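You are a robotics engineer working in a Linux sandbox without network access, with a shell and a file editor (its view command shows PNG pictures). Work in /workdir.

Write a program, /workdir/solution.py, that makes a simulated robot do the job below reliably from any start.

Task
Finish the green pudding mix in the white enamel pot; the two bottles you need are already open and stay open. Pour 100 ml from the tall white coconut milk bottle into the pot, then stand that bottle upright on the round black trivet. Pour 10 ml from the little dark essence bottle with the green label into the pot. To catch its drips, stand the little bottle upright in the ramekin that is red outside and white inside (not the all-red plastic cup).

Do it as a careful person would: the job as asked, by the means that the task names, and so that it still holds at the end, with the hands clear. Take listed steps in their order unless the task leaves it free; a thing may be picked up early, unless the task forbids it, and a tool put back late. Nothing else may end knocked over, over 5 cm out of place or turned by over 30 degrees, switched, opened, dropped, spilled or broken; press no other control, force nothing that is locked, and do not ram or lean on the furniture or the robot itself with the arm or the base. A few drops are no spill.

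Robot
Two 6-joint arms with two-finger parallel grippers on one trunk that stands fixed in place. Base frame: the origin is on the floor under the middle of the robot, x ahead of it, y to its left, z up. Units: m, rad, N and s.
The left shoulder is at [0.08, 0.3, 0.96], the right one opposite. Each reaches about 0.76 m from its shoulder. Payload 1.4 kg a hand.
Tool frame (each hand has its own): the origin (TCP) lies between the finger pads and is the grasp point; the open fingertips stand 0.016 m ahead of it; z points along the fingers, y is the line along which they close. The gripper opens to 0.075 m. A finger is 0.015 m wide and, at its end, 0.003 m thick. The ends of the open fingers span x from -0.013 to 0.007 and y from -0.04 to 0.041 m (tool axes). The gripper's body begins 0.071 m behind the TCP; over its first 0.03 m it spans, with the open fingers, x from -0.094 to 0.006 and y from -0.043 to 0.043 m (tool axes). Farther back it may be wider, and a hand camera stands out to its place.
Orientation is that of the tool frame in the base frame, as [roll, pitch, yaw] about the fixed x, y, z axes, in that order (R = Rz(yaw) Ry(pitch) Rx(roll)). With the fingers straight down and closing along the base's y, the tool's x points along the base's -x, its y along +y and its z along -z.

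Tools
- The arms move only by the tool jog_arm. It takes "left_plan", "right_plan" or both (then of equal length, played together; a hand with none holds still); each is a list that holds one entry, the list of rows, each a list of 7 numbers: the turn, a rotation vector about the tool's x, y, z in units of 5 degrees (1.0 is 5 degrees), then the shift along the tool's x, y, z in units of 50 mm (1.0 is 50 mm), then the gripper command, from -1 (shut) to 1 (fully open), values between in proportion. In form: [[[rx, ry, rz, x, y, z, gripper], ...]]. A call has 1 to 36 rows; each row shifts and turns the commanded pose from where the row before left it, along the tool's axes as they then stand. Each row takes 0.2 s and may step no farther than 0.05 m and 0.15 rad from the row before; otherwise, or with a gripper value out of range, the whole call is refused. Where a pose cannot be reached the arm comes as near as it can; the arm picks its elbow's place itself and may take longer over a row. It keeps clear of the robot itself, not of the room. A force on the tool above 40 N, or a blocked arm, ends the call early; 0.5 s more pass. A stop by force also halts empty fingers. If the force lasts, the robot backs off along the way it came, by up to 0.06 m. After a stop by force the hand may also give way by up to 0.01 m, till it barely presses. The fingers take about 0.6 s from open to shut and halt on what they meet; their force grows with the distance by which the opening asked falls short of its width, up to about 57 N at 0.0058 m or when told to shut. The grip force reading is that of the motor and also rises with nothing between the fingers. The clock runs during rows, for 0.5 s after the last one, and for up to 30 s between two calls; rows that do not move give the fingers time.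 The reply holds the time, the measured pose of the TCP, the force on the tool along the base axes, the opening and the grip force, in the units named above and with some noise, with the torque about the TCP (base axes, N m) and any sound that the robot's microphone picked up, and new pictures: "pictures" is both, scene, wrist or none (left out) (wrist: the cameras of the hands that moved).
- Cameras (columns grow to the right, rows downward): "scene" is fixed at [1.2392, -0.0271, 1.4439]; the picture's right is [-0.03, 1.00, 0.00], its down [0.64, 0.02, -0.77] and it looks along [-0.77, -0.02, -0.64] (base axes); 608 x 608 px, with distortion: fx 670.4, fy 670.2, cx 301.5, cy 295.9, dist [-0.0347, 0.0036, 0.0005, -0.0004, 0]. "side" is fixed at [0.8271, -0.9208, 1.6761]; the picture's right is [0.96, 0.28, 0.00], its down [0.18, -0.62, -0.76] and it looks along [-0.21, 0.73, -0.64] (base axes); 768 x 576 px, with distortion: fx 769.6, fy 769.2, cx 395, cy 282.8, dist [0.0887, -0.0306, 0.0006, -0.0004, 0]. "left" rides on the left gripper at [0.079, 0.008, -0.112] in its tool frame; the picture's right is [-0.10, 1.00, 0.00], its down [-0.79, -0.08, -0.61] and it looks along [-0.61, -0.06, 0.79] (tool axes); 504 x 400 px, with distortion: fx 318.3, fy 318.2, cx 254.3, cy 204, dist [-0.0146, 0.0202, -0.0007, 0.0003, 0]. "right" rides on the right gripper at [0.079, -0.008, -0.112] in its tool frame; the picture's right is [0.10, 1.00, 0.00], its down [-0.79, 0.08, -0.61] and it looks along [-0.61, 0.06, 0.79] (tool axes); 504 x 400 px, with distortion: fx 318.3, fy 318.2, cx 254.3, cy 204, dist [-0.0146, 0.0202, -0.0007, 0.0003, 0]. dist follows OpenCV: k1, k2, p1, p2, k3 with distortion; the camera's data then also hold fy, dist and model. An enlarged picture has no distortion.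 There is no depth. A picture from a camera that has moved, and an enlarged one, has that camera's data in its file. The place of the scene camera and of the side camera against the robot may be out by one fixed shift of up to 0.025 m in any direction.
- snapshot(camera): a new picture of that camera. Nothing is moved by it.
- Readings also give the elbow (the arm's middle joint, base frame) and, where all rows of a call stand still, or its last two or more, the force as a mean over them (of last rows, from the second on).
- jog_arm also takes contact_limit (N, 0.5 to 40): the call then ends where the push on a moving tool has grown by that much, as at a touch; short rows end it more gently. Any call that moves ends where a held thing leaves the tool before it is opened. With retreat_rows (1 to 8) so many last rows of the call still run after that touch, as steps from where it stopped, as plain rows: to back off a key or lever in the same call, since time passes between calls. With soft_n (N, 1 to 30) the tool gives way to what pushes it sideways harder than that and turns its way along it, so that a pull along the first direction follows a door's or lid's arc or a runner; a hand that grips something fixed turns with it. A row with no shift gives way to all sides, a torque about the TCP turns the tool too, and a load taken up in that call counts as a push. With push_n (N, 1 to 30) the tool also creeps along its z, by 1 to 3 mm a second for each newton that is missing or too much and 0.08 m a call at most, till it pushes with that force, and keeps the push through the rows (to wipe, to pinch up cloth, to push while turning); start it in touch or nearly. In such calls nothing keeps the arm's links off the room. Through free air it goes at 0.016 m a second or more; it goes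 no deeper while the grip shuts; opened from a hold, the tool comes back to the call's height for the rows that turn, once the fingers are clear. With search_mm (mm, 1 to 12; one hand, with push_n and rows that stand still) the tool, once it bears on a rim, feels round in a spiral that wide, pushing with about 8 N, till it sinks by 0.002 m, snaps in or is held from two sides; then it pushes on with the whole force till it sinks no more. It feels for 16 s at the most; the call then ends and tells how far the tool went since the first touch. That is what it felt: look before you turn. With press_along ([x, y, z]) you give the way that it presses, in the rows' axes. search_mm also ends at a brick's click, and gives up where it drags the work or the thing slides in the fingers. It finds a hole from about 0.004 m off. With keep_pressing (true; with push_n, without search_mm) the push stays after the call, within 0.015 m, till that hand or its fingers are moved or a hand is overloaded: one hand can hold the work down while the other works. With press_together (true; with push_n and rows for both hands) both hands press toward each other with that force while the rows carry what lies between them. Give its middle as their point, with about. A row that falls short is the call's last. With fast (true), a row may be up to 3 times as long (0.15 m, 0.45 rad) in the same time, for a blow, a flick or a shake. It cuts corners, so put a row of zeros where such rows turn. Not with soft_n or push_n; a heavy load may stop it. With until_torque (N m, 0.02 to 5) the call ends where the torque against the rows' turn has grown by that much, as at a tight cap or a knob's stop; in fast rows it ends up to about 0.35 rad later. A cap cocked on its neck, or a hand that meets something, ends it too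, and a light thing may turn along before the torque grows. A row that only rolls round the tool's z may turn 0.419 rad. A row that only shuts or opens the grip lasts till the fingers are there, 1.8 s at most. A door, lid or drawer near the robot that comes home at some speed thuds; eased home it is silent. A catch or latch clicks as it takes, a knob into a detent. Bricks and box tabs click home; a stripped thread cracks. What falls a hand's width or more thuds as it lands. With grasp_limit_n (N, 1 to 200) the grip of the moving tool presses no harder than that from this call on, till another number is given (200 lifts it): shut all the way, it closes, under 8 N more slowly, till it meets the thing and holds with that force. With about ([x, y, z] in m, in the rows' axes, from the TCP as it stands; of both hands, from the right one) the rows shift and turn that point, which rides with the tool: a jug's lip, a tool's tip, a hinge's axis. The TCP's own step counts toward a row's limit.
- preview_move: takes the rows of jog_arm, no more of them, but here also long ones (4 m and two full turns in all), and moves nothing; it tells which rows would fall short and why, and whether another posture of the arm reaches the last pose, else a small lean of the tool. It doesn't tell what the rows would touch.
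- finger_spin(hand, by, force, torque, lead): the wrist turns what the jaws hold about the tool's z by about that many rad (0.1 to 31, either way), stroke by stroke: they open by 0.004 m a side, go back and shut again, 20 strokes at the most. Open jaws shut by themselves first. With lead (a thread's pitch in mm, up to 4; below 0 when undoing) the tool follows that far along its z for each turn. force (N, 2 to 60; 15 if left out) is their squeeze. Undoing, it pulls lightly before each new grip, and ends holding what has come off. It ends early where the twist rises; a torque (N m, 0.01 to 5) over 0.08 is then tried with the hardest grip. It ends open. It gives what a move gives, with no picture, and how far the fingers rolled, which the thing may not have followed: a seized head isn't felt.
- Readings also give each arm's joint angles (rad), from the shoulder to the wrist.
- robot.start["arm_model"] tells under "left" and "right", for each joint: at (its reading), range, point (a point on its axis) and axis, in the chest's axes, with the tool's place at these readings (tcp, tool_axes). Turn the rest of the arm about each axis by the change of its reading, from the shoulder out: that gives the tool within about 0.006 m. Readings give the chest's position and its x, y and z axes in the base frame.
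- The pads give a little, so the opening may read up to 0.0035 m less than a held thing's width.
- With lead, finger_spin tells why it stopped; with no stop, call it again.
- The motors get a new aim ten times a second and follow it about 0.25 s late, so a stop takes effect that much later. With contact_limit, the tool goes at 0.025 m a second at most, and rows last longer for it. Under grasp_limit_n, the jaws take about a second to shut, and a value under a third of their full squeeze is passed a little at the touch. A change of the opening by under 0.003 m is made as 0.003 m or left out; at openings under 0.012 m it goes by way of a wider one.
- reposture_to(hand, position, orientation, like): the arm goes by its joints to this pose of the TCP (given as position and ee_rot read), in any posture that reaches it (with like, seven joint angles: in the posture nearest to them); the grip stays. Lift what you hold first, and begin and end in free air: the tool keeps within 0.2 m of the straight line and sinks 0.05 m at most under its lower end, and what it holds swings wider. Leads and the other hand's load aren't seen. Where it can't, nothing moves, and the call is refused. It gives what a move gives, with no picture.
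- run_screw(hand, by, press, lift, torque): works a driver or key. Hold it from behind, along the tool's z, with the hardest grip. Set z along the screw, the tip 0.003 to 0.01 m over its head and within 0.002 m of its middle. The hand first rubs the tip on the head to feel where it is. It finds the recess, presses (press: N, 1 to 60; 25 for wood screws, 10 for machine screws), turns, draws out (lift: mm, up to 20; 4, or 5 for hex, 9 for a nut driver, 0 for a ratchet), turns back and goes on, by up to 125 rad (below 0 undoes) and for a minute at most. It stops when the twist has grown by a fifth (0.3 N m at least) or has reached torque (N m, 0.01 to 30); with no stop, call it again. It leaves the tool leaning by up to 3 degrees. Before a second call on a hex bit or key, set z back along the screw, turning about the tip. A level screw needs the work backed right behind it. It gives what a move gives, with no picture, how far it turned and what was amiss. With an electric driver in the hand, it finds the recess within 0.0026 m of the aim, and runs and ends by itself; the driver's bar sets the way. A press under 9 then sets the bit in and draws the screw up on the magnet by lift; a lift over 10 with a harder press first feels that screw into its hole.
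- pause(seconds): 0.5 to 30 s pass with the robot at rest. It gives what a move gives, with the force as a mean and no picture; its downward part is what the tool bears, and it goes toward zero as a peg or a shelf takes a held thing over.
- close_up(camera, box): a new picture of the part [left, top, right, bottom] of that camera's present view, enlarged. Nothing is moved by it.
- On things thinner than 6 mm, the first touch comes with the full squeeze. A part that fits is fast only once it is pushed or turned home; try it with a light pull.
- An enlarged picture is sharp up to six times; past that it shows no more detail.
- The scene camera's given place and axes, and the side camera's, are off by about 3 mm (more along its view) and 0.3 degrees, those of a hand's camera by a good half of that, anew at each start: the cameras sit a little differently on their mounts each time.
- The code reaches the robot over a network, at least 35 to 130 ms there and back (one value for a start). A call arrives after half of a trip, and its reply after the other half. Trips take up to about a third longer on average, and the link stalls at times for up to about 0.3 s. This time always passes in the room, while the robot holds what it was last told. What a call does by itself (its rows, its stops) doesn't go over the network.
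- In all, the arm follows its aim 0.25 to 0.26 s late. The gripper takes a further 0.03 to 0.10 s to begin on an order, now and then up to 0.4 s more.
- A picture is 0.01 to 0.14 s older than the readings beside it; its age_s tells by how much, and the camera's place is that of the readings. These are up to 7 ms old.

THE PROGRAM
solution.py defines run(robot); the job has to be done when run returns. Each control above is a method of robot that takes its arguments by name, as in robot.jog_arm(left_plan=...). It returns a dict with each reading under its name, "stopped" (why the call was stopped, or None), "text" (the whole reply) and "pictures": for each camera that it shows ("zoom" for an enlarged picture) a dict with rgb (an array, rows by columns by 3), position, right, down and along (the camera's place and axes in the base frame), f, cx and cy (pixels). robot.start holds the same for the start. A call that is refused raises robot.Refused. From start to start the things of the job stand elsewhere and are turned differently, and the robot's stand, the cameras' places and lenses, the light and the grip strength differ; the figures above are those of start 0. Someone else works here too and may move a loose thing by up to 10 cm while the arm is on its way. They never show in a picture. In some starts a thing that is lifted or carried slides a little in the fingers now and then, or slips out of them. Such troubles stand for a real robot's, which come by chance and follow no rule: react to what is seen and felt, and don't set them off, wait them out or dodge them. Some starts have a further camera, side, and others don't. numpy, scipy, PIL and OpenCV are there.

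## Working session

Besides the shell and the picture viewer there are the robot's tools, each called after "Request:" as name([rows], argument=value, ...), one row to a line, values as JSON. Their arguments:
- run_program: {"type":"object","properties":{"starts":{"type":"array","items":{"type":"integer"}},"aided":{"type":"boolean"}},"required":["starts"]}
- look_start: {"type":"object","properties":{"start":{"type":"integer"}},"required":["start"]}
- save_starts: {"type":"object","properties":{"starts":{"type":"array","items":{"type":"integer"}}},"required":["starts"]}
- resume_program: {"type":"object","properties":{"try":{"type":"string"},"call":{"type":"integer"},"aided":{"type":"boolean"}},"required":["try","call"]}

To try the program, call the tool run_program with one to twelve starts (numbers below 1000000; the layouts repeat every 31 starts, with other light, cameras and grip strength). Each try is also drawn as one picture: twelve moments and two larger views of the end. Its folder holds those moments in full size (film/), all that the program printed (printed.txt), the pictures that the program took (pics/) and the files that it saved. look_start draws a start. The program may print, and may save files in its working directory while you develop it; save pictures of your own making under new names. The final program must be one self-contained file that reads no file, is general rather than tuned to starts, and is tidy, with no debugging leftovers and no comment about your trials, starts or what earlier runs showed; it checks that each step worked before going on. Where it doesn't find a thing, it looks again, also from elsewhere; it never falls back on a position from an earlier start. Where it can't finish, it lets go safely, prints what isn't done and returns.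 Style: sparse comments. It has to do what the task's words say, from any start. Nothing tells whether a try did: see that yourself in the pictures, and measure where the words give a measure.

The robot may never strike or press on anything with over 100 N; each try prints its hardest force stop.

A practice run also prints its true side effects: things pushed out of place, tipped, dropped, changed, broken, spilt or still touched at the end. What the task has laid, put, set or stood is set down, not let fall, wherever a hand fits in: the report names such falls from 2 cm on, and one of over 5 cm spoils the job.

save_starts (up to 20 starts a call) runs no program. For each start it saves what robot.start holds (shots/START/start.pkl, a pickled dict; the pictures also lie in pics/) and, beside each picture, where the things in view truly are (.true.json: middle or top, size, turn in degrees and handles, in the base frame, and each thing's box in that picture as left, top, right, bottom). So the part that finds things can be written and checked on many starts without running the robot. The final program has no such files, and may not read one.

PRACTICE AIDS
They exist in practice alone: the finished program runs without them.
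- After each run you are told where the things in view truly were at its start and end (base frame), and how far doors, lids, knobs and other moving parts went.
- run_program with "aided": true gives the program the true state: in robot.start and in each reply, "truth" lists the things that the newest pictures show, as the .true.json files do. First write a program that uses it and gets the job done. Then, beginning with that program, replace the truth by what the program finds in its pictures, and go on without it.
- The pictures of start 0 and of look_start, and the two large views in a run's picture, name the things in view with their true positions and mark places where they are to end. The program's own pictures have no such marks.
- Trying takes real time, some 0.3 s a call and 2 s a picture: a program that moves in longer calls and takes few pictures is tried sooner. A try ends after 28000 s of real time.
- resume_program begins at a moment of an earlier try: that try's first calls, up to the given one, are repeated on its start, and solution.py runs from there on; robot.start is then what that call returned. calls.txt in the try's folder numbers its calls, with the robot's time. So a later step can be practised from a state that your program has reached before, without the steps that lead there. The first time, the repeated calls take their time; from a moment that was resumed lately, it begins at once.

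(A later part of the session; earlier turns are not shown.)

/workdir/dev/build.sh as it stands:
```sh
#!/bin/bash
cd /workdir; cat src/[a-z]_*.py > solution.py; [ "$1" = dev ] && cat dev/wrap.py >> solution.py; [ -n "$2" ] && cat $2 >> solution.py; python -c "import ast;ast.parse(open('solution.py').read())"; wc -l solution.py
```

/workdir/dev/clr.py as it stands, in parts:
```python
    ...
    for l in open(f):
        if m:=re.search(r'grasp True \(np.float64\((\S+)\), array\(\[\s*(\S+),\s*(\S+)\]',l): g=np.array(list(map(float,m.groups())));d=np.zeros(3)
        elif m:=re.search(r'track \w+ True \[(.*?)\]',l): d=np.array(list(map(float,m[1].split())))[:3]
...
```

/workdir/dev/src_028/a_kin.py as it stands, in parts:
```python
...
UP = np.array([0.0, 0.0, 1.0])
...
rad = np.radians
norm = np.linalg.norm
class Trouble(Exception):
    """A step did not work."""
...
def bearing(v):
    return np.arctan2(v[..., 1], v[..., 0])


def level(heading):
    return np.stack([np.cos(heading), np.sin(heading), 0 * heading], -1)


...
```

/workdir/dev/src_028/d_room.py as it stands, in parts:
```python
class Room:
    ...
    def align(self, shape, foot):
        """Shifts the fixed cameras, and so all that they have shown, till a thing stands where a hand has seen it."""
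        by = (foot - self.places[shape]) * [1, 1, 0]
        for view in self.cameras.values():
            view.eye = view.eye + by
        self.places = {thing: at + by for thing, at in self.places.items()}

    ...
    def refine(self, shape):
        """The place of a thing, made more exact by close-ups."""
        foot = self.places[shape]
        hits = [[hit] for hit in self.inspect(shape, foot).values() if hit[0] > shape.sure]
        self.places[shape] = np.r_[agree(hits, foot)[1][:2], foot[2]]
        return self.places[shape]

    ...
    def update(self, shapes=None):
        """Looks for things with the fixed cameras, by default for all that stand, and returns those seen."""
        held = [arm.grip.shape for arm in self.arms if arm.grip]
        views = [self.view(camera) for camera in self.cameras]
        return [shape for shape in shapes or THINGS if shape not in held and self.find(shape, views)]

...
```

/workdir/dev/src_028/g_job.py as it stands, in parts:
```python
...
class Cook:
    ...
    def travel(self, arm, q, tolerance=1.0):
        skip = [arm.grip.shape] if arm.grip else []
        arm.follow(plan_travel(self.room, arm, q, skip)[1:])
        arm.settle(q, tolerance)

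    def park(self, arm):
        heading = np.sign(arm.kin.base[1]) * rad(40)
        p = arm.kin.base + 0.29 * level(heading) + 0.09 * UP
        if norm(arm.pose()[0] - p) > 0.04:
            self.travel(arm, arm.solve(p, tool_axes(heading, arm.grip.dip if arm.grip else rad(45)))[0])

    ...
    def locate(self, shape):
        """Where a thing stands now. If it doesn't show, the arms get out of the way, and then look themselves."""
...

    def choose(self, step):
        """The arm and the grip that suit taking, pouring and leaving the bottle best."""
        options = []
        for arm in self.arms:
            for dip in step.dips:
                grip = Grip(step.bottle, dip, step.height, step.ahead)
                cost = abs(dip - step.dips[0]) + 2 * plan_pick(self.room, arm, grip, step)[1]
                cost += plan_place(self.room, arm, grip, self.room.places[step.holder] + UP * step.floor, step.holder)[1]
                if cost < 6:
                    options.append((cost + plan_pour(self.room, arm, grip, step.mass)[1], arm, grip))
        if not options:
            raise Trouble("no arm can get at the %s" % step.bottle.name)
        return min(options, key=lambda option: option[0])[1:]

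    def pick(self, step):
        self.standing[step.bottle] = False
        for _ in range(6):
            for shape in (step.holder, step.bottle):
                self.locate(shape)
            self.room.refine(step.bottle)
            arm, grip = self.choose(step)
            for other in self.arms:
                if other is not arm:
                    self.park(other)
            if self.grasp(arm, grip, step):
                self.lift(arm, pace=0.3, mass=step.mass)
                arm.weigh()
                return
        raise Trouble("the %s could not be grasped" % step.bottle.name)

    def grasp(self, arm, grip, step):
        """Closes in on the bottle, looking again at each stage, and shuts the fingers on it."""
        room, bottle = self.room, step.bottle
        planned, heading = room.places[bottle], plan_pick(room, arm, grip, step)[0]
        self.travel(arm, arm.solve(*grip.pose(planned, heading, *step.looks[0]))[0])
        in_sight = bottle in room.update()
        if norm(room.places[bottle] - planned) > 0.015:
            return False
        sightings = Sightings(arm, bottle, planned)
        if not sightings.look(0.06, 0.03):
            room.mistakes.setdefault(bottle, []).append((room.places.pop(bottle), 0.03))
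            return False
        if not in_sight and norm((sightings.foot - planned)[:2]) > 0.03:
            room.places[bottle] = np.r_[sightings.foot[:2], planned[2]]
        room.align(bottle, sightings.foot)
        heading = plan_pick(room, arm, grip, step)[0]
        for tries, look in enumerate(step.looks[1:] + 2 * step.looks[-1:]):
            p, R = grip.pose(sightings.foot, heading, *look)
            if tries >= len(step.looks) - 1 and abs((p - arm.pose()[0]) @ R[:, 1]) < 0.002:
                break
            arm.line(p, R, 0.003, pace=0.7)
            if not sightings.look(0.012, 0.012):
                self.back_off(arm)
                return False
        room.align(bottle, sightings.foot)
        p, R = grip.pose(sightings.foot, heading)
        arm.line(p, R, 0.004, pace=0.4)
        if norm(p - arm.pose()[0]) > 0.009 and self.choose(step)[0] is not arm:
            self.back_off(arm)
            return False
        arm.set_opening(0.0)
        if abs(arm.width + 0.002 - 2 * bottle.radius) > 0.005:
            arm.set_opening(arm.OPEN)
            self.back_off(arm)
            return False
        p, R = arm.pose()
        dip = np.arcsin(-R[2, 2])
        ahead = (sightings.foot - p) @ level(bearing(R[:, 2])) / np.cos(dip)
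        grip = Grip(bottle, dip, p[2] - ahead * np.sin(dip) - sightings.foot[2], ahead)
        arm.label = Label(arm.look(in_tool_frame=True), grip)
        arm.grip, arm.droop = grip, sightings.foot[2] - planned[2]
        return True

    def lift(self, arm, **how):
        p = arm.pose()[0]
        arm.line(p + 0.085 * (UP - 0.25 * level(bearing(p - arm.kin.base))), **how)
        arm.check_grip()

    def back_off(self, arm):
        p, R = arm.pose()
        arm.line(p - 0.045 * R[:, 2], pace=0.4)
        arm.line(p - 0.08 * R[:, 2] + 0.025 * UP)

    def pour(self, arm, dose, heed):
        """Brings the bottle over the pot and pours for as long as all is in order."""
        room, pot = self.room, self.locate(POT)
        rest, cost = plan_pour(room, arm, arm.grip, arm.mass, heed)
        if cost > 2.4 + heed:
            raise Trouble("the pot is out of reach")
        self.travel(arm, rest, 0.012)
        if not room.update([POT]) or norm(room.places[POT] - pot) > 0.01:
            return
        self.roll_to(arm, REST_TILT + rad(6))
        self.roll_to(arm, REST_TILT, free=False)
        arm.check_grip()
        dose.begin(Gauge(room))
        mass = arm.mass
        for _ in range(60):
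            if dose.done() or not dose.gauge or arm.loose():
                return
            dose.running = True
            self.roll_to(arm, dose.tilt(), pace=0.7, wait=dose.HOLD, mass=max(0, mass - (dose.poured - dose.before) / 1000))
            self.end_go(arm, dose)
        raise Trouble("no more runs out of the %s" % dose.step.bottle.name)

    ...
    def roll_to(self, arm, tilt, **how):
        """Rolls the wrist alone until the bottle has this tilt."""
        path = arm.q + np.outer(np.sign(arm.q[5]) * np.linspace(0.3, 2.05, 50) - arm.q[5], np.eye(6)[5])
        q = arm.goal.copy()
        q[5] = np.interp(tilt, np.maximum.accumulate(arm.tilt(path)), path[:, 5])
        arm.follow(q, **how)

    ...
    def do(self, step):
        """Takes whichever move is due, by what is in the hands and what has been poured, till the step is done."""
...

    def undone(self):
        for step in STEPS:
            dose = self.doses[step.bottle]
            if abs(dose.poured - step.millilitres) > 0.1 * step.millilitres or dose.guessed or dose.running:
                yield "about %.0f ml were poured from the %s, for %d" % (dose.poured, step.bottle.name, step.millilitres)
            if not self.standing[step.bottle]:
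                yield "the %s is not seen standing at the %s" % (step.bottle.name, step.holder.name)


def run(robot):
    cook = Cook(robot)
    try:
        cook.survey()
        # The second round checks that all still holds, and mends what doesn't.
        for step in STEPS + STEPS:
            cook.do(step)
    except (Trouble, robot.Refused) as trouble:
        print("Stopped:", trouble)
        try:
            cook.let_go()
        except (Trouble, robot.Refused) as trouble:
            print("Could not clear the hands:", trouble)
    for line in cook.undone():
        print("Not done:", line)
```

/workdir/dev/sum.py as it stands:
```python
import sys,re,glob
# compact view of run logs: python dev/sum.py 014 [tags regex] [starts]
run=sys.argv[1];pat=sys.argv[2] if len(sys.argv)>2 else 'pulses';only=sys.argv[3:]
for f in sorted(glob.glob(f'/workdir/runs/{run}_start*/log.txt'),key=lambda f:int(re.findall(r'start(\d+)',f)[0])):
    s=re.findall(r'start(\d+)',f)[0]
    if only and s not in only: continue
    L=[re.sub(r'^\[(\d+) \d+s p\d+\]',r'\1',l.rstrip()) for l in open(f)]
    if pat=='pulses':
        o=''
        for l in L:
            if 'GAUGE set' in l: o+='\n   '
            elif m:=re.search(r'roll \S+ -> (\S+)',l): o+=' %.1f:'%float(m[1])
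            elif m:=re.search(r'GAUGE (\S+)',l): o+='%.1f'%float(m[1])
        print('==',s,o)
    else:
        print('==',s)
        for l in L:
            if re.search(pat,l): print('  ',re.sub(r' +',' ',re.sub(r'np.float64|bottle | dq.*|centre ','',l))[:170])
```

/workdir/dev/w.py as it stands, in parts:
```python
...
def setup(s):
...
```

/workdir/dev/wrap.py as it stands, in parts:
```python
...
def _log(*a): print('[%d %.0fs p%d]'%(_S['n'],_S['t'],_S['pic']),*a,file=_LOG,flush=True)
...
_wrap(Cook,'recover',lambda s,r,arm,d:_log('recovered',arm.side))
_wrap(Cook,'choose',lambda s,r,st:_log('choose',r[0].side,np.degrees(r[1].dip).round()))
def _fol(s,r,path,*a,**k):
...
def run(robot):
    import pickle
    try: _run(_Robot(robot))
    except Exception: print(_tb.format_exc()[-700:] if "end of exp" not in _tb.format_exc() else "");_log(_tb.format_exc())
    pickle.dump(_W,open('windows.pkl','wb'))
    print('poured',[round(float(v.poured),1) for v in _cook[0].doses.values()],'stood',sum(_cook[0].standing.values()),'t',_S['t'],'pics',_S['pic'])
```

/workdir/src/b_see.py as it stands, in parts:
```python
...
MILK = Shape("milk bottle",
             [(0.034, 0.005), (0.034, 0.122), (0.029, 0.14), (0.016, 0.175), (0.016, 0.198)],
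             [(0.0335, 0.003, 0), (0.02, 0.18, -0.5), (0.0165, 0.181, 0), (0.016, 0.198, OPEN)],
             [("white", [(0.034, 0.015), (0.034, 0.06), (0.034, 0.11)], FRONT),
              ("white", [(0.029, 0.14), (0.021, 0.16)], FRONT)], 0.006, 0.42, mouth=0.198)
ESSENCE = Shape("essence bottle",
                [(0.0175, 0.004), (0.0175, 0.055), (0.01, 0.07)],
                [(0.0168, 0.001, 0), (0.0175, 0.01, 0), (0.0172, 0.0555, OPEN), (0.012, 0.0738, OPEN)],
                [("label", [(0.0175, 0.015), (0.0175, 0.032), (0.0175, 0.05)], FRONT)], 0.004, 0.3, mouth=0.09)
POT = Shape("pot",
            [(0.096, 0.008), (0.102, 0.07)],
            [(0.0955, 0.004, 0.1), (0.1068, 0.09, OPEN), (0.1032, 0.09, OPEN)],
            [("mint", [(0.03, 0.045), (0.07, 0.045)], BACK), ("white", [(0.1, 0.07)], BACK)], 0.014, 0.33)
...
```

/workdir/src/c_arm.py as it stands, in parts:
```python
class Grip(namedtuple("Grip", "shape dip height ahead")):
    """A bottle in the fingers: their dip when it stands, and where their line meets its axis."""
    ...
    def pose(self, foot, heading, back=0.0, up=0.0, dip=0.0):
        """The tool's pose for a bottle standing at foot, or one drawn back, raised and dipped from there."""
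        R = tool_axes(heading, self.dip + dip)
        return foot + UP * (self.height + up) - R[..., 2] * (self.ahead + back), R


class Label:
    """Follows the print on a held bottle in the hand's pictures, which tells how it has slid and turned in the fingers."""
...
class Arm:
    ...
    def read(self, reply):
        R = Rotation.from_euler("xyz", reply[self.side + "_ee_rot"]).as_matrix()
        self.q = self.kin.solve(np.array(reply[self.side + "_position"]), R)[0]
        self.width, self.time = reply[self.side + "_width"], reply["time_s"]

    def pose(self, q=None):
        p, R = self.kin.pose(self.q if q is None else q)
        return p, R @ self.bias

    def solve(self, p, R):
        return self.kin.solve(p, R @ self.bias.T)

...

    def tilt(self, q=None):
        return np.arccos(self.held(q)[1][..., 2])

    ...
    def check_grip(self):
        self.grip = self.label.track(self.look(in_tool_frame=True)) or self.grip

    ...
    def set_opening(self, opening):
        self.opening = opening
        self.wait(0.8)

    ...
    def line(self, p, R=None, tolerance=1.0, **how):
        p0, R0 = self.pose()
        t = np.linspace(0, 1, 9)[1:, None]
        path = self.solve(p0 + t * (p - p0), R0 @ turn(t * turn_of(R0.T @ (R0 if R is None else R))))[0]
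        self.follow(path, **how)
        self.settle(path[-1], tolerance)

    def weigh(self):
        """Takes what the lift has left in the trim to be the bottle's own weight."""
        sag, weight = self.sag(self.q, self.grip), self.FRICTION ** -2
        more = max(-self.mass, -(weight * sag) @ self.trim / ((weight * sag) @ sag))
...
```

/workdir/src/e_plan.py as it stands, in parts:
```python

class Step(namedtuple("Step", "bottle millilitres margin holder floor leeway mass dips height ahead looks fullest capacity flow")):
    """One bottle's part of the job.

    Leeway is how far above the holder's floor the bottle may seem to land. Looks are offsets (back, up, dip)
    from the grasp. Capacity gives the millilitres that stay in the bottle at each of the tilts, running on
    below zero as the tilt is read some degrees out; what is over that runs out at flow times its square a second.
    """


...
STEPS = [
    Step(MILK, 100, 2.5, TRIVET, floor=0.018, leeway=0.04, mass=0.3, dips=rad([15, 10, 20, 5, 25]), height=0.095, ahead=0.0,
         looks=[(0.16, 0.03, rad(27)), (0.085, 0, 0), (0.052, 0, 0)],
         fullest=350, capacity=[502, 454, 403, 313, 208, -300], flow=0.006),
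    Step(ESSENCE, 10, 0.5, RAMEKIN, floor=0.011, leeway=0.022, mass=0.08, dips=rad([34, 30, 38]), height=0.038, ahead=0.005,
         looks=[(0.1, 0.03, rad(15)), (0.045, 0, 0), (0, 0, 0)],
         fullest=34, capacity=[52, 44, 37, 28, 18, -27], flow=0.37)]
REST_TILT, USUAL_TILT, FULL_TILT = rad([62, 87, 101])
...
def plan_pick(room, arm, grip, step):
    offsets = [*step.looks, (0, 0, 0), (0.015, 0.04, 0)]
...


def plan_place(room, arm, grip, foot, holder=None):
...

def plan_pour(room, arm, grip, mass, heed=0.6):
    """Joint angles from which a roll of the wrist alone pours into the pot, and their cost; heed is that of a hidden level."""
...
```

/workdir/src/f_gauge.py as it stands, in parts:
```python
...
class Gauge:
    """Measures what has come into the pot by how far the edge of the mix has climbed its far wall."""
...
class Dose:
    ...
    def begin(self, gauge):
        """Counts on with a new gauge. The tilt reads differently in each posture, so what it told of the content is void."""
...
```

```bash
cd /workdir && tail -42 runs/029_start73/log.txt | cut -c1-200; for s in 64 67 73 77 52 55 51 72 70 54 58; do echo -n "$s: "; grep -h "grasp True\|choose" runs/029_start$s/log.txt | sed 's/\[[0-9]* [0-9]*s p[0-9]*\]//; s/np.float64//; s/array//' | tr '\n' ' ' | cut -c1-300; echo; done
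```

```text
[245 317s p178]   window side 11 45.9 0.8
[246 317s p179]   window side 12 47.4 0.7
[246 317s p179] GAUGE 10.41 +- 0.24
[247 317s p180] held poured essence bottle centre err(tool) [  4.7 -11.9  -2.8] tilt 62 62.1 w 0.0322
[249 317s p182]   cand ramekin [('0.81', 0.444, -0.02), ('0.11', 0.581, -0.052), ('0.09', 0.437, 0.087)]
[249 317s p182] find ramekin True [ 0.445 -0.017  0.76 ] err [  4.3 -11.4   0. ]
[251 317s p184]   inspect ramekin {'side': ('0.87', [6.3, -11.5, 3.8])}
[251 317s p184] refine ramekin err [  6.3 -11.5   0. ]
[252 323s p184]   follow l {} lag 7.5 p [ 0.446 -0.018  0.891] err [-1.1 -0.2  4.9] dq [  0.  -14.1   3.3   3.9  -6.3  -3.4] trim [ 3.   6.4 -3.7  3.3  4.   0.5] q3 2.00
[253 324s p184]   follow l {} lag 7.9 p [ 0.447 -0.018  0.885] err [-0.7 -0.  -0.9] dq [ 1.1  0.6  1.7 -0.3  0.4  0.5] trim [ 2.   5.8 -5.5  3.7  3.7  0. ] q3 2.00
[254 324s p185] held hover essence bottle centre err(tool) [10.3 11.  -6.1] tilt 2 0.1 w 0.0322
[256 324s p187]   cand ramekin [('1.33', 0.444, -0.018), ('0.12', 0.359, -0.127), ('0.10', 0.423, -0.148)]
[256 324s p187] find ramekin True [ 0.447 -0.017  0.76 ] err [  6.3 -11.5   0. ]
[257 326s p188] track esse True [ 2.8  1.7 -3.1 -1.   3.6] match 0.91
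[258 327s p188]   follow l {'free': False, 'pace': 0.5} lag 3.0 p [ 0.447 -0.016  0.839] err [-0.4  1.  -1.7] dq [-0.1  1.9  5.5 -6.7  3.6  2.3] trim [ 2.   5.8 -5.5  3.7  3.7  0. ] q3 2.06
[259 328s p189] track esse True [ 2.6  1.7 -3.6 -1.1  3.8] match 0.90
[260 330s p189]   follow l {'free': False, 'pace': 0.12, 'mass': 0.0} lag 5.1 p [ 0.446 -0.017  0.822] err [-1.1  0.9 -1.5] dq [0.8 0.6 2.5 2.4 2.6 1.7] trim [ 2.   5.8 -5.5  3.7  3.7  0. ] q3 2.07
[261 332s p189]   follow l {'free': False, 'pace': 0.12, 'mass': 0.0} lag 12.8 p [ 0.449 -0.02   0.822] err [ 1.5 -2.2  5.6] dq [  1.1  -8.7   3.  -13.9  -1.3   0.8] trim [ 2.   5.8 -5.5  3.7  3.7  0.
[262 334s p189]   follow l {'free': False, 'pace': 0.12, 'mass': 0.0} lag 20.5 p [ 0.451 -0.022  0.823] err [ 3.5 -4.7 12.7] dq [  3.2 -20.5   1.1 -18.2   1.    1.1] trim [ 2.   5.8 -5.5  3.7  3.7  0.
[263 335s p189]   follow l {'free': False, 'pace': 0.5} lag 1.7 p [ 0.45  -0.021  0.824] err [ 2.9 -3.8  3.1] dq [  1.3   4.2  -1.1 -27.8  -3.    0.6] trim [ 2.   5.8 -5.5  3.7  3.7  0. ] q3 2.07
[264 337s p189] opening 0.045500000000000006 0.0452
[265 339s p189]   follow l {'pace': 0.4} lag 2.4 p [0.418 0.003 0.844] err [-1.5 -0.4 -3.6] dq [ 1.7  8.3 -2.7  5.4 -2.6  0.3] trim [ 2.  -2.5 -2.7 -1.7  6.2  0. ] q3 2.21
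[266 340s p189]   follow l {} lag 3.3 p [0.399 0.021 0.893] err [ 0.7 -1.  -0.1] dq [ 1.6  4.3 -4.6  0.3  2.9  2.2] trim [ 2.  -6.7  1.9 -2.   3.3 -2.1] q3 2.25
[266 340s p189] set_down True droop 14.6
[267 341s p190] look essence bottle True score 0.30 tool [ 37.2   7.2 137.8] err [ 20.9 -25.5  13.8] bias [-1.4 -0.1  2.1]
[268 346s p190]   follow l {} lag 4.2 p [0.282 0.486 1.05 ] err [ 0.  -0.8  0.2] dq [  3.7  -2.9   1.5  -0.   -0.6 -12.5] trim [-1.8 -3.8  1.9 -2.   4.  10.3] q3 2.05
[270 346s p192]   cand ramekin [('1.21', 0.448, -0.018), ('0.11', 0.451, -0.047), ('0.07', 0.592, 0.025)]
[270 346s p192] find ramekin True [ 0.447 -0.017  0.76 ] err [  1.3 -12.5   0. ]
[270 346s p192]   cand essence bottle [('0.60', 0.457, -0.015), ('0.10', 0.318, 0.077), ('0.09', 0.493, 0.129)]
[272 346s p194]   inspect essence bottle {'scene': ('0.41', [3.6, -5.9, 4.9]), 'side': ('0.28', [6.2, -12.8, 4.0])}
[272 346s p194] find essence bottle True [ 0.456 -0.011  0.771] err [ 4.4 -8.1  3. ]
[272 346s p194] stands True seen True true offset [6. 2. 8.] tilt 0
[274 346s p196]   cand trivet [('0.56', 0.661, -0.221), ('0.15', 0.639, -0.115), ('0.07', 0.784, -0.254)]
[274 346s p196] find trivet True [ 0.662 -0.225  0.76 ] err [  8.4 -12.1   0. ]
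[274 346s p196]   cand milk bottle [('1.42', 0.662, -0.224), ('0.29', 0.715, -0.191), ('0.22', 0.664, -0.278)]
[274 346s p196] find milk bottle True [ 0.664 -0.226  0.778] err [  6.7 -11.3   0. ]
[274 346s p196] stands True seen True true offset [ 3. -2. 18.] tilt 0
[276 346s p198]   cand ramekin [('1.22', 0.448, -0.018), ('0.12', 0.453, -0.047), ('0.08', 0.592, 0.025)]
[276 346s p198] find ramekin True [ 0.447 -0.017  0.76 ] err [  1.3 -12.5   0. ]
[276 346s p198]   cand essence bottle [('0.56', 0.456, -0.018), ('0.09', 0.432, 0.017), ('0.09', 0.318, 0.077)]
[276 346s p198] find essence bottle True [ 0.456 -0.011  0.771] err [ 4.4 -8.1  3. ]
[276 346s p198] stands True seen True true offset [6. 2. 8.] tilt 0
64:  choose right 15.0  grasp True ((14.5), ([96.9, -1.3]))  choose right 15.0  grasp True ((15.1), ([96.1,  0.1]))  choose left 34.0  grasp True ((33.9), ([37.1,  6. ])) 

67:  choose right 20.0  grasp True ((19.9), ([95.3,  0.4]))  choose right 34.0  grasp True ((34.1), ([38. ,  4.1])) 

73:  choose right 5.0  grasp True ((5.5), ([93.4, -1.2]))  choose left 34.0  grasp True ((33.9), ([38.5,  3.6])) 

77:  choose right 15.0  grasp True ((15.3), ([93.5,  0.1]))  choose left 38.0  grasp True ((37.7), ([39.8,  2.3]))  choose left 34.0  grasp True ((33.6), ([38.5,  5.7])) 

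52:  choose right 15.0  grasp True ((15.1), ([96. , -0.7]))  choose right 38.0  grasp True ((38.3), ([38.4,  5.4])) 

55:  choose right 15.0  grasp True ((15.2), ([94.3, -0. ]))  choose left 15.0  grasp True ((14.6), ([98.5, -0.8]))  choose right 34.0  grasp True ((34.3), ([38. ,  5.1])) 

51:  choose left 10.0  grasp True ((9.9), ([96.9,  0.3]))  choose left 34.0  grasp True ((34.1), ([35.7,  6.5])) 

72:  choose right 5.0  grasp True ((3.9), ([101.2,  -0.5]))  choose left 34.0  grasp True ((34.1), ([38.2,  4. ])) 

70:  choose right 20.0  grasp True ((20.4), ([97.7, -0.6]))  choose left 34.0  grasp True ((34.8), ([35.1,  6.3])) 

54:  choose right 15.0  grasp True ((15.1), ([92.8,  0.4]))  choose left 34.0  grasp True ((33.5), ([40.5,  3.7])) 

58:  choose right 15.0  grasp True ((14.7), ([95.2,  0.3]))  choose right 34.0  grasp True ((34.2), ([35.9,  6.2])) 
```

View /workdir/runs/029_start73/film.png

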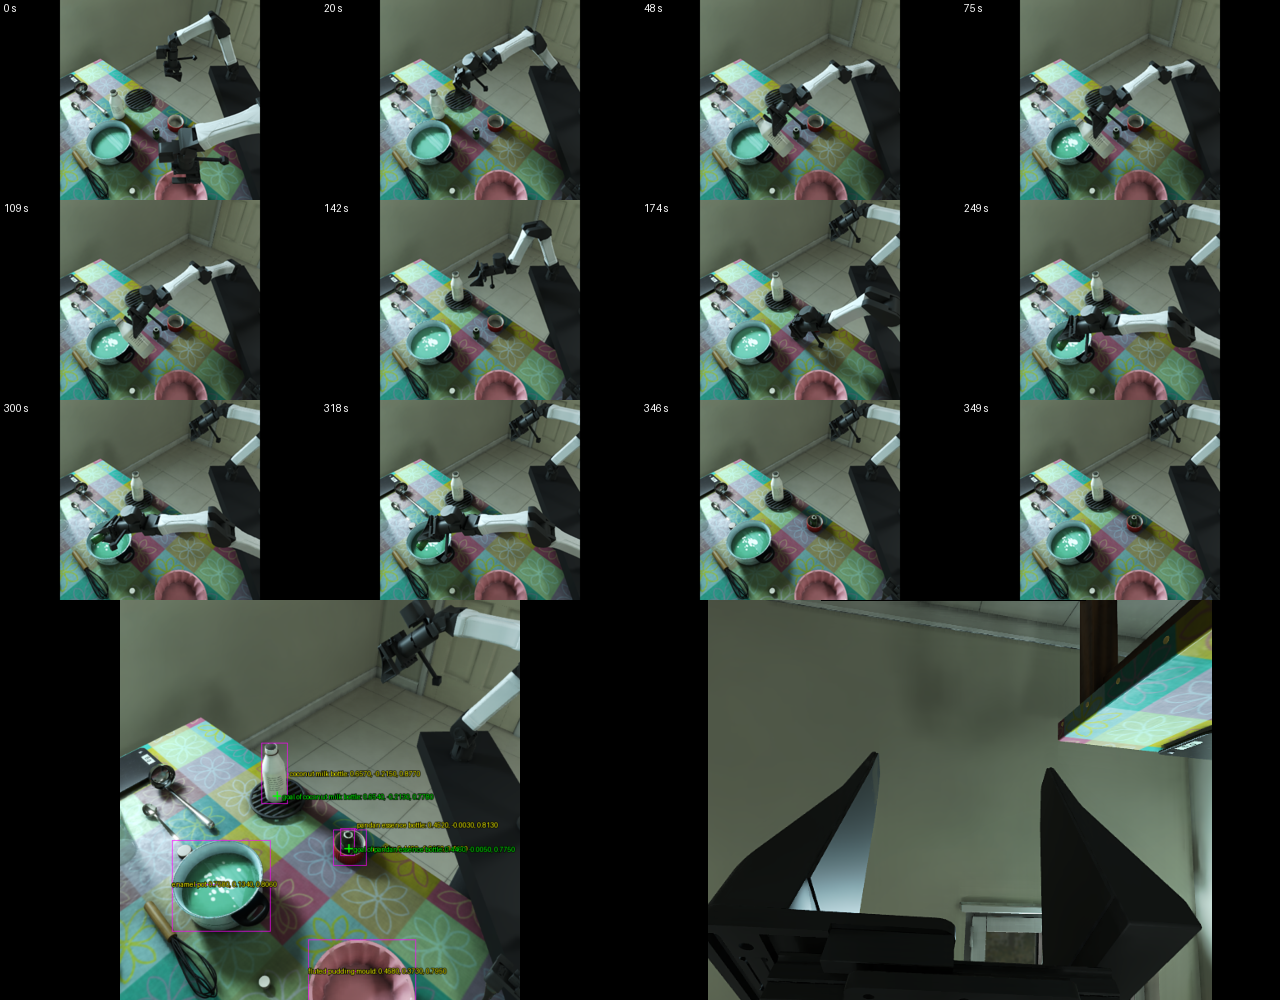

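```bash
cd /workdir && cp -r src dev/src_029 && python - <<'E'
import re
p='src/e_plan.py';s=open(p).read()
s=s.replace('''class Step(namedtuple("Step", "bottle millilitres margin holder floor leeway mass dips height ahead looks fullest capacity flow")):
    """One bottle's part of the job.

    Leeway is how far above the holder's floor the bottle may seem to land. Looks are offsets (back, up, dip)
    from the grasp. Capacity gives the millilitres that stay in the bottle at each of the tilts, running on
    below zero as the tilt is read some degrees out; what is over that runs out at flow times its square a second.
    """
''','''class Step(namedtuple("Step", "bottle millilitres margin holder floor leeway mass grips looks fullest capacity flow")):
    """One bottle's part of the job.

    Leeway is how far above the holder's floor the bottle may seem to land. The first of the grips is the best.
    Looks are offsets (back, up, dip) from the grasp. Capacity gives the millilitres that stay in the bottle at
    each of the tilts, running on below zero as the tilt is read some degrees out; what is over that runs out at
    flow times its square a second.
    """
''')
s=s.replace('''mass=0.3, dips=rad([15, 10, 20, 5, 25]), height=0.095, ahead=0.0,
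''','''mass=0.3,
         grips=[*(Grip(MILK, dip, 0.095, 0.0) for dip in rad([15, 10, 20, 5, 25])),
                *(Grip(MILK, dip, 0.106, 0.007) for dip in rad([15, 10, 5]))],
''')
s=s.replace('''mass=0.08, dips=rad([34, 30, 38]), height=0.038, ahead=0.005,
''','''mass=0.08,
         grips=[*(Grip(ESSENCE, dip, 0.038, 0.005) for dip in rad([34, 30, 38])), Grip(ESSENCE, rad(46), 0.042, 0.008)],
''')
open(p,'w').write(s)
p='src/g_job.py';s=open(p).read()
a=s.index('    def choose(self, step):');b=s.index('    def grasp(self')
s=s[:a]+'''    def choose(self, step, arms):
        """The arm and the grip that suit taking, pouring and leaving the bottle best, or None if none will do."""
        options = []
        for arm in arms:
            for grip in step.grips:
                cost = np.abs(np.subtract(grip[1:], step.grips[0][1:])) @ [1, 10, 40] + 2 * plan_pick(self.room, arm, grip, step)[1]
                cost += plan_place(self.room, arm, grip, self.room.places[step.holder] + UP * step.floor, step.holder)[1]
                if cost < 6:
                    options.append((cost + plan_pour(self.room, arm, grip, step.mass)[1], arm, grip))
        return min(options, key=lambda option: option[0])[1:] if options else None

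    def pick(self, step):
        room = self.room
        self.standing[step.bottle] = False
        for _ in range(9):
            for shape in (step.holder, step.bottle):
                self.locate(shape)
            room.refine(step.bottle)
            choice = self.choose(step, self.arms)
            if not choice:
                # The fixed cameras may show things farther off than they are; the hand's look will tell.
                room.align(step.bottle, room.places[step.bottle] - [0.01, 0, 0])
                continue
            arm, grip = choice
            for other in self.arms:
                if other is not arm:
                    self.park(other)
            if self.grasp(arm, grip, step):
                self.lift(arm, pace=0.3, mass=step.mass)
                arm.weigh()
                return
        raise Trouble("the %s could not be grasped" % step.bottle.name)

'''+s[b:]
s=s.replace('''        room.align(bottle, sightings.foot)
        heading = plan_pick(room, arm, grip, step)[0]
        for tries''','''        room.align(bottle, sightings.foot)
        choice = self.choose(step, [arm])
        if not choice:
            return False
        grip = choice[1]
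        heading = plan_pick(room, arm, grip, step)[0]
        for tries''')
a=s.index('        p, R = grip.pose(sightings.foot, heading)\n');b=s.index('        arm.label = Label(')
s=s[:a]+'''        arm.line(*grip.pose(sightings.foot, heading), 0.004, pace=0.4)
        if arm.grip_on(bottle, sightings.foot).ahead < 0.014:
            arm.set_opening(0.0)
        if abs(arm.width + 0.002 - 2 * bottle.radius) > 0.005:
            arm.set_opening(arm.OPEN)
            self.back_off(arm)
            return False
        grip = arm.grip_on(bottle, sightings.foot)
'''+s[b:]
open(p,'w').write(s)
p='src/c_arm.py';s=open(p).read()
s=s.replace('''    def tilt(self, q=None):''','''    def grip_on(self, bottle, foot):
        """The grip that the fingers, as they are now, have on a standing bottle."""
        p, R = self.pose()
        dip = np.arcsin(-R[2, 2])
        ahead = (foot - p) @ level(bearing(R[:, 2])) / np.cos(dip)
        return Grip(bottle, dip, p[2] - ahead * np.sin(dip) - foot[2], ahead)

    def tilt(self, q=None):''')
open(p,'w').write(s)
E
grep -n "step.dips\|step.height\|step.ahead" src/*.py dev/wrap.py; sed -n '/def grasp/,/def lift/p' src/g_job.py
```

```text
    def grasp(self, arm, grip, step):
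        """Closes in on the bottle, looking again at each stage, and shuts the fingers on it."""
        room, bottle = self.room, step.bottle
        planned, heading = room.places[bottle], plan_pick(room, arm, grip, step)[0]
        self.travel(arm, arm.solve(*grip.pose(planned, heading, *step.looks[0]))[0])
        in_sight = bottle in room.update()
        if norm(room.places[bottle] - planned) > 0.015:
            return False
        sightings = Sightings(arm, bottle, planned)
        if not sightings.look(0.06, 0.03):
            room.mistakes.setdefault(bottle, []).append((room.places.pop(bottle), 0.03))
            return False
        if not in_sight and norm((sightings.foot - planned)[:2]) > 0.03:
            room.places[bottle] = np.r_[sightings.foot[:2], planned[2]]
        room.align(bottle, sightings.foot)
        choice = self.choose(step, [arm])
        if not choice:
            return False
        grip = choice[1]
        heading = plan_pick(room, arm, grip, step)[0]
        for tries, look in enumerate(step.looks[1:] + 2 * step.looks[-1:]):
            p, R = grip.pose(sightings.foot, heading, *look)
            if tries >= len(step.looks) - 1 and abs((p - arm.pose()[0]) @ R[:, 1]) < 0.002:
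                break
            arm.line(p, R, 0.003, pace=0.7)
            if not sightings.look(0.012, 0.012):
                self.back_off(arm)
                return False
        room.align(bottle, sightings.foot)
        arm.line(*grip.pose(sightings.foot, heading), 0.004, pace=0.4)
        if arm.grip_on(bottle, sightings.foot).ahead < 0.014:
            arm.set_opening(0.0)
        if abs(arm.width + 0.002 - 2 * bottle.radius) > 0.005:
            arm.set_opening(arm.OPEN)
            self.back_off(arm)
            return False
        grip = arm.grip_on(bottle, sightings.foot)
        arm.label = Label(arm.look(in_tool_frame=True), grip)
        arm.grip, arm.droop = grip, sightings.foot[2] - planned[2]
        return True

    def lift(self, arm, **how):
```

```bash
cd /workdir && python - <<'E'
p='src/e_plan.py';s=open(p).read()
s=s.replace('Grip(ESSENCE, rad(46), 0.042, 0.008)','Grip(ESSENCE, rad(44), 0.046, 0.008)')
open(p,'w').write(s)
p='src/g_job.py';s=open(p).read()
a=s.index('        for _ in range(9):');b=s.index('            arm, grip = choice\n')
s=s[:a]+'''        for _ in range(6):
            for shape in (step.holder, step.bottle):
                self.locate(shape)
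            room.refine(step.bottle)
            for _ in range(4):
                choice = self.choose(step, self.arms)
                if choice:
                    break
                # The fixed cameras may show things farther off than they are; the hand's look will tell.
                room.align(step.bottle, room.places[step.bottle] - [0.01, 0, 0])
            else:
                raise Trouble("no arm can get at the %s" % step.bottle.name)
'''+s[b:]
s=s.replace('''        grip = choice[1]
        heading = plan_pick(room, arm, grip, step)[0]
''','''        grip, came_by = choice[1], heading
        heading = plan_pick(room, arm, grip, step)[0]
        if abs(heading - came_by) > rad(20):
            self.travel(arm, arm.solve(*grip.pose(sightings.foot, heading, *step.looks[0]))[0])
''')
open(p,'w').write(s)
p='dev/wrap.py';s=open(p).read()
s=s.replace("lambda s,r,st:_log('choose',r[0].side,np.degrees(r[1].dip).round())","lambda s,r,st,a:_log('choose',r and (r[0].side,round(np.degrees(r[1].dip)),r[1].height))")
open(p,'w').write(s)
E
cat > dev/p2.py <<'E'
exec(open('/workdir/dev/w.py').read())
def slack(arm,q): return arm.kin.slack(q)*1000
dx=float(sys.argv[1])
for s in map(int,sys.argv[2:]) if sys.argv[2:] else range(31):
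    arms,room,T=setup(s);c=Cook.__new__(Cook);c.arms,c.room=arms,room;o='%2d'%s
    room.places={k:v+[dx,0,0] for k,v in room.places.items()}
    for st in STEPS:
        t0=time.time()
        try: r=c.choose(st,arms)
        except KeyError as e: o+=' key';continue
        if not r: o+=' | NONE';continue
        arm,g=r
        h,c1=plan_pick(room,arm,g,st);q1=arm.solve(*g.pose(room.places[st.bottle],h))[0]
        f=room.places[st.holder]+UP*st.floor;h2,c2=plan_place(room,arm,g,f,st.holder);q2=arm.solve(*g.pose(f,h2))[0]
        q3,c3=plan_pour(room,arm,g,st.mass)
        o+=' | %s %2d %.3f pick %.2f %3d place %.2f pour %.2f %3d (%.0fs)'%(arm.side[0],round(np.degrees(g.dip)),g.height,c1,slack(arm,q1),c2,c3,slack(arm,q3),time.time()-t0)
        room.places[st.bottle]=f
    print(o,flush=True)
E
(python dev/p2.py 0 2 5 10 11 13 15 20 21 24 26 > dev/p2a.out &  python dev/p2.py 0.012 2 5 10 11 13 15 20 21 24 26 > dev/p2b.out; wait); cat dev/p2a.out; echo; cat dev/p2b.out
```

```text
 2 | r 15 0.095 pick 0.75  17 place 0.00 pour 0.61  12 (1s) | l 34 0.038 pick 0.05 339 place 0.00 pour 0.46  91 (1s)
 5 | r 15 0.106 pick 0.19  44 place 0.00 pour 0.37   9 (1s) | r 34 0.038 pick 0.05 121 place 0.00 pour 0.51   5 (1s)
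10 | r 10 0.095 pick 0.16  24 place 0.00 pour 0.79   4 (1s) | l 34 0.038 pick 0.05 269 place 0.00 pour 0.33  27 (1s)
11 | r  5 0.106 pick 0.21  25 place 0.00 pour 0.71   4 (1s) | l 34 0.038 pick 0.11 167 place 0.00 pour 0.46  17 (1s)
13 | r  5 0.106 pick 0.37  14 place 0.00 pour 0.74   6 (1s) | l 34 0.038 pick 0.05 317 place 0.00 pour 0.39   6 (1s)
15 | r 15 0.106 pick 0.60  23 place 0.00 pour 0.95   4 (1s) | l 34 0.038 pick 0.05 263 place 0.04 pour 0.34  25 (1s)
20 | l 10 0.106 pick 0.17  25 place 0.00 pour 0.32 109 (2s) | l 34 0.038 pick 0.11 374 place 0.00 pour 0.47  22 (1s)
21 | r 20 0.095 pick 0.30  51 place 0.00 pour 0.35   9 (1s) | r 44 0.046 pick 0.12 185 place 0.00 pour 0.49  19 (1s)
24 | l 15 0.095 pick 0.16  28 place 0.00 pour 0.32 117 (2s) | r 34 0.038 pick 0.05 139 place 0.76 pour 0.56   8 (1s)
26 | r 15 0.106 pick 0.19  42 place 0.00 pour 0.43   9 (1s) | r 34 0.038 pick 0.05 279 place 0.00 pour 0.58   7 (1s)

 2 | r 10 0.106 pick 0.73  20 place 0.00 pour 0.60   7 (1s) | l 34 0.038 pick 0.05 330 place 0.00 pour 0.48  89 (1s)
 5 | r 15 0.106 pick 0.27  33 place 0.00 pour 0.41   6 (1s) | l 34 0.038 pick 0.11 372 place 0.00 pour 0.37  53 (1s)
10 | r  5 0.106 pick 0.15  26 place 0.00 pour 0.74   4 (1s) | l 38 0.038 pick 0.00 244 place 0.00 pour 0.39  39 (1s)
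11 | r  5 0.106 pick 0.34  18 place 0.00 pour 1.01   5 (1s) | l 34 0.038 pick 0.11 157 place 0.00 pour 0.44  11 (1s)
13 | r  5 0.106 pick 0.83   3 place 0.00 pour 1.01   5 (0s) | l 34 0.038 pick 0.05 307 place 0.00 pour 0.40   6 (1s)
15 | r 10 0.106 pick 0.73  20 place 0.00 pour 0.94   4 (0s) | l 34 0.038 pick 0.05 252 place 0.04 pour 0.33  51 (1s)
20 | l 10 0.106 pick 0.28  16 place 0.00 pour 0.32 103 (1s) | l 34 0.038 pick 0.08 369 place 0.00 pour 0.48  56 (1s)
21 | r 15 0.106 pick 0.19  57 place 0.00 pour 0.33  21 (1s) | r 44 0.046 pick 0.12 174 place 0.00 pour 0.52  30 (1s)
24 | r 15 0.095 pick 0.11  55 place 0.00 pour 0.50  14 (2s) | r 34 0.038 pick 0.05 130 place 0.44 pour 0.58   6 (1s)
26 | r 15 0.106 pick 0.34  31 place 0.00 pour 0.46   5 (1s) | l 34 0.038 pick 0.05 282 place 0.00 pour 0.61  38 (1s)
```

```bash
cd /workdir && python - <<'E'
p='src/e_plan.py';s=open(p).read()
s=s.replace('''*(Grip(MILK, dip, 0.106, 0.007) for dip in rad([15, 10, 5]))],''','''*(Grip(MILK, dip, 0.108, 0.004) for dip in rad([15, 10, 5])), Grip(MILK, rad(5), 0.11, 0.009)],''')
open(p,'w').write(s)
E
grep -n "ramekin\|hover\|set_down" runs/029_start72/log.txt | cut -c1-170 | head -50; python dev/p2.py 0.012 11 13 15
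```

```text
10:[8 7s p10]   cand ramekin [('1.65', 0.569, 0.027), ('0.18', 0.986, -0.17), ('0.14', 0.413, -0.349)]
11:[8 7s p10] find ramekin True [0.569 0.027 0.76 ] err [17.2 -7.6  0. ]
30:[17 20s p18]   cand ramekin [('1.26', 0.569, 0.027), ('0.17', 0.713, -0.012), ('0.15', 0.433, -0.063)]
31:[17 20s p18] find ramekin True [0.569 0.027 0.76 ] err [17.2 -7.6  0. ]
154:[115 141s p86] held hover milk bottle centre err(tool) [-18.4   3.5 -12.5] tilt 1 0.3 w 0.0651
166:[126 155s p90] set_down True droop -20.9
174:[132 161s p95]   cand ramekin [('1.65', 0.567, 0.034), ('0.12', 0.537, 0.178), ('0.09', 0.55, 0.002)]
175:[132 161s p95] find ramekin True [0.566 0.035 0.76 ] err [13.9 -0.3  0. ]
186:[139 169s p101]   cand ramekin [('1.62', 0.567, 0.034), ('0.12', 0.536, 0.18), ('0.10', 0.549, 0.002)]
187:[139 169s p101] find ramekin True [0.566 0.035 0.76 ] err [13.9 -0.3  0. ]
350:[270 316s p200]   cand ramekin [('1.67', 0.513, -0.028), ('0.12', 0.523, 0.178), ('0.09', 0.6, 0.099)]
351:[270 316s p200] find ramekin True [ 0.513 -0.028  0.76 ] err [-0.3 -2.   0. ]
352:[272 316s p202]   inspect ramekin {'scene': ('0.94', [-2.1, -0.3, -3.5]), 'side': ('0.81', [3.0, -1.8, -2.9])}
353:[272 316s p202] refine ramekin err [ 0.1 -1.   0. ]
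356:[275 323s p203] held hover essence bottle centre err(tool) [ 3.3  7.4 -3.2] tilt 1 0.1 w 0.033
357:[277 323s p205]   cand ramekin [('1.53', 0.513, -0.027), ('0.11', 0.533, -0.002), ('0.10', 0.58, 0.08)]
358:[277 323s p205] find ramekin True [ 0.513 -0.027  0.76 ] err [ 0.1 -1.   0. ]
368:[286 337s p207] set_down True droop 10.7
371:[290 343s p210]   cand ramekin [('1.17', 0.512, -0.027), ('0.14', 0.594, 0.091), ('0.12', 0.484, -0.008)]
372:[290 343s p210] find ramekin True [ 0.513 -0.027  0.76 ] err [ 0.1 -1.   0. ]
381:[294 343s p214]   cand ramekin [('1.16', 0.512, -0.027), ('0.13', 0.595, 0.091), ('0.11', 0.485, -0.007)]
382:[294 343s p214] find ramekin True [ 0.513 -0.027  0.76 ] err [ 0.1 -1.   0. ]
11 | r  5 0.110 pick 0.27  20 place 0.00 pour 0.98   4 (1s) | l 34 0.038 pick 0.11 157 place 0.00 pour 0.44  11 (1s)
13 | r  5 0.110 pick 0.72   5 place 0.00 pour 1.03   6 (0s) | l 34 0.038 pick 0.05 307 place 0.00 pour 0.40   6 (1s)
15 | r 10 0.108 pick 0.65  17 place 0.00 pour 1.07   5 (0s) | l 34 0.038 pick 0.05 252 place 0.04 pour 0.33  51 (1s)
```

```bash
cd /workdir && python - <<'E'
p='src/g_job.py';s=open(p).read()
s=s.replace('''        if not room.update([POT]) or norm(room.places[POT] - pot) > 0.01:
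            return
        self.roll_to(arm, REST_TILT + rad(6))
        self.roll_to(arm, REST_TILT, free=False)
        arm.check_grip()
        dose.begin(Gauge(room))
''','''        self.roll_to(arm, REST_TILT + rad(6))
        self.roll_to(arm, REST_TILT, free=False)
        arm.check_grip()
        if not room.update([POT]) or norm(room.places[POT] - pot) > 0.01:
            return
        dose.begin(Gauge(room))
''')
a=s.index('    def undone(self):');b=s.index('def run(robot)')
s=s[:a]+'''    def report(self):
        for step in STEPS:
            dose, name = self.doses[step.bottle], step.bottle.name
            amount = "%.1f of %d ml poured from the %s" % (dose.poured, step.millilitres, name)
            if abs(dose.poured - step.millilitres) > 0.1 * step.millilitres:
                print("Not done: about", amount)
            else:
                print("Not sure: about" if dose.guessed or dose.running else "Measured:", amount)
            if not self.standing[step.bottle]:
                print("Not done: the %s is not seen standing at the %s" % (name, step.holder.name))


'''+s[b:]
s=s.replace('''    for line in cook.undone():
        print("Not done:", line)''','''    cook.report()''')
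open(p,'w').write(s)
p='dev/wrap.py';s=open(p).read()
s=s.replace("""    print('poured',[round(float(v.poured),1) for v in _cook[0].doses.values()],'stood',sum(_cook[0].standing.values()),'t',_S['t'],'pics',_S['pic'])\n""","")
open(p,'w').write(s)
E
tail -5 dev/wrap.py; for d in runs/02[689]_* runs/019*; do grep -q "window side" $d/log.txt || echo "no side: $d"; done; dev/build.sh dev; python dev/fake.py 13 | tail -4; python dev/sum.py 029 pulses | cut -c1-260
```

```text
def run(robot):
    import pickle
    try: _run(_Robot(robot))
    except Exception: print(_tb.format_exc()[-700:] if "end of exp" not in _tb.format_exc() else "");_log(_tb.format_exc())
    pickle.dump(_W,open('windows.pkl','wb'))
no side: runs/029_start75
1422 solution.py
13 Measured: 100.0 of 100 ml poured from the milk bottle
Measured: 10.0 of 10 ml poured from the essence bottle
== 51 
    81.8:0.0 85.2:27.2 87.3:61.8 88.2:84.2 88.1:91.2 88.6:98.9
    79.3:-0.1 81.7:-0.0 83.8:-0.1 86.2:1.4 88.5:4.4 90.1:6.3 91.2:8.4 91.6:9.7
== 52 
    82.0:0.1 85.3:1.7 88.6:40.6 90.2:73.9 90.9:92.0 90.6:96.4 90.6:100.2
    79.5:-0.0 81.5:-0.0 83.8:1.4 85.7:4.9 87.6:8.6 87.8:9.2 88.2:9.2 88.4:9.3 88.9:9.7
== 54 
    81.7:-0.1 85.0:26.1 87.6:68.2 88.0:86.3 88.2:98.6
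    79.5:-0.0 81.6:-0.0 83.7:0.0 86.1:1.6 88.3:4.0 90.1:6.4 91.1:7.1 92.1:9.2 92.2:9.8
== 55 
    81.6:0.7 84.6:37.8 86.6:76.0 86.8:90.1 86.7:94.0 87.1:98.8
    79.1:-0.1 81.5:0.1 83.6:0.1 85.8:-0.0 88.3:3.3 90.3:6.5 91.4:7.5 91.9:8.1 92.5:8.6 93.0:9.3 92.9:9.6
== 58 
    81.8:1.3 85.2:37.8 86.8:69.6 87.3:86.7 87.3:94.3 86.9:95.1 87.5:99.5
    79.5:-0.0 81.6:0.1 83.9:-0.1 86.2:3.4 88.2:5.9 89.5:8.4 90.0:9.2 90.0:9.7
== 64 
    82.2:35.6 84.1:72.7 84.6:90.4 84.7:100.3
    79.2:0.0 81.6:0.1 83.7:-0.0 86.1:1.6 88.6:5.3 89.7:7.8 90.5:7.8 91.2:9.1 91.3:9.1 91.6:10.0
== 67 
    81.7:0.1 85.2:10.5 87.7:47.5 88.9:72.0 89.8:90.3 89.6:95.4 89.6:97.1 89.5:98.5
    79.0:0.0 81.3:-0.0 83.3:0.0 85.6:-0.0 88.0:-0.0 90.7:4.1 92.3:6.4 93.3:7.9 93.7:8.7 94.3:9.5
== 70 
    82.0:-0.2 85.2:24.2 87.5:61.2 88.1:79.4 88.4:91.8 88.5:96.7 88.3:99.5
    79.1:-0.0 81.7:-0.0 83.7:-0.1 86.1:1.5 88.5:5.7 89.7:7.0 90.7:8.2 91.2:9.4 91.3:9.9
== 72 
    82.1:-0.0 85.3:19.6 87.7:57.1 88.6:81.9 88.9:95.0 88.8:96.6 88.9:99.5
    79.3:-0.1 81.6:-0.1 83.8:-0.1 86.4:-0.1 88.5:2.1 90.5:5.1 92.1:7.5 93.0:8.1 93.2:9.2 93.4:9.2 93.6:10.2
== 73 
    82.0:1.3 85.3:35.0 87.0:67.3 87.9:88.8 87.8:94.8 88.1:99.0
    79.3:0.0 81.5:0.1 83.4:-0.1 85.5:-0.1 87.8:2.3 89.7:4.1 91.4:6.2 92.2:8.0 92.7:8.3 92.8:8.1 93.4:8.2 94.3:10.4
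== 75 
== 77 
    81.9:4.9 84.5:35.5 86.6:75.0 86.5:87.7 86.9:93.7 87.0:98.0
    79.3:-0.1 81.4:-0.0 83.8:-0.1
    79.2:0.0 81.8:0.0 83.5:0.0 85.9:4.2 87.8:7.9 88.3:8.0 89.2:8.8 88.9:8.9 88.7:8.9 89.2:8.8 89.5:10.1
```

```bash
cd /workdir && cat dev/x_noside.py && dev/build.sh dev dev/x_noside.py
```

```text
_init=_Robot.__init__
def _noside(s,r):
    _init(s,r);s.start=dict(r.start);s.start['pictures']={k:v for k,v in r.start['pictures'].items() if k!='side'}
_Robot.__init__=_noside
1426 solution.py
```

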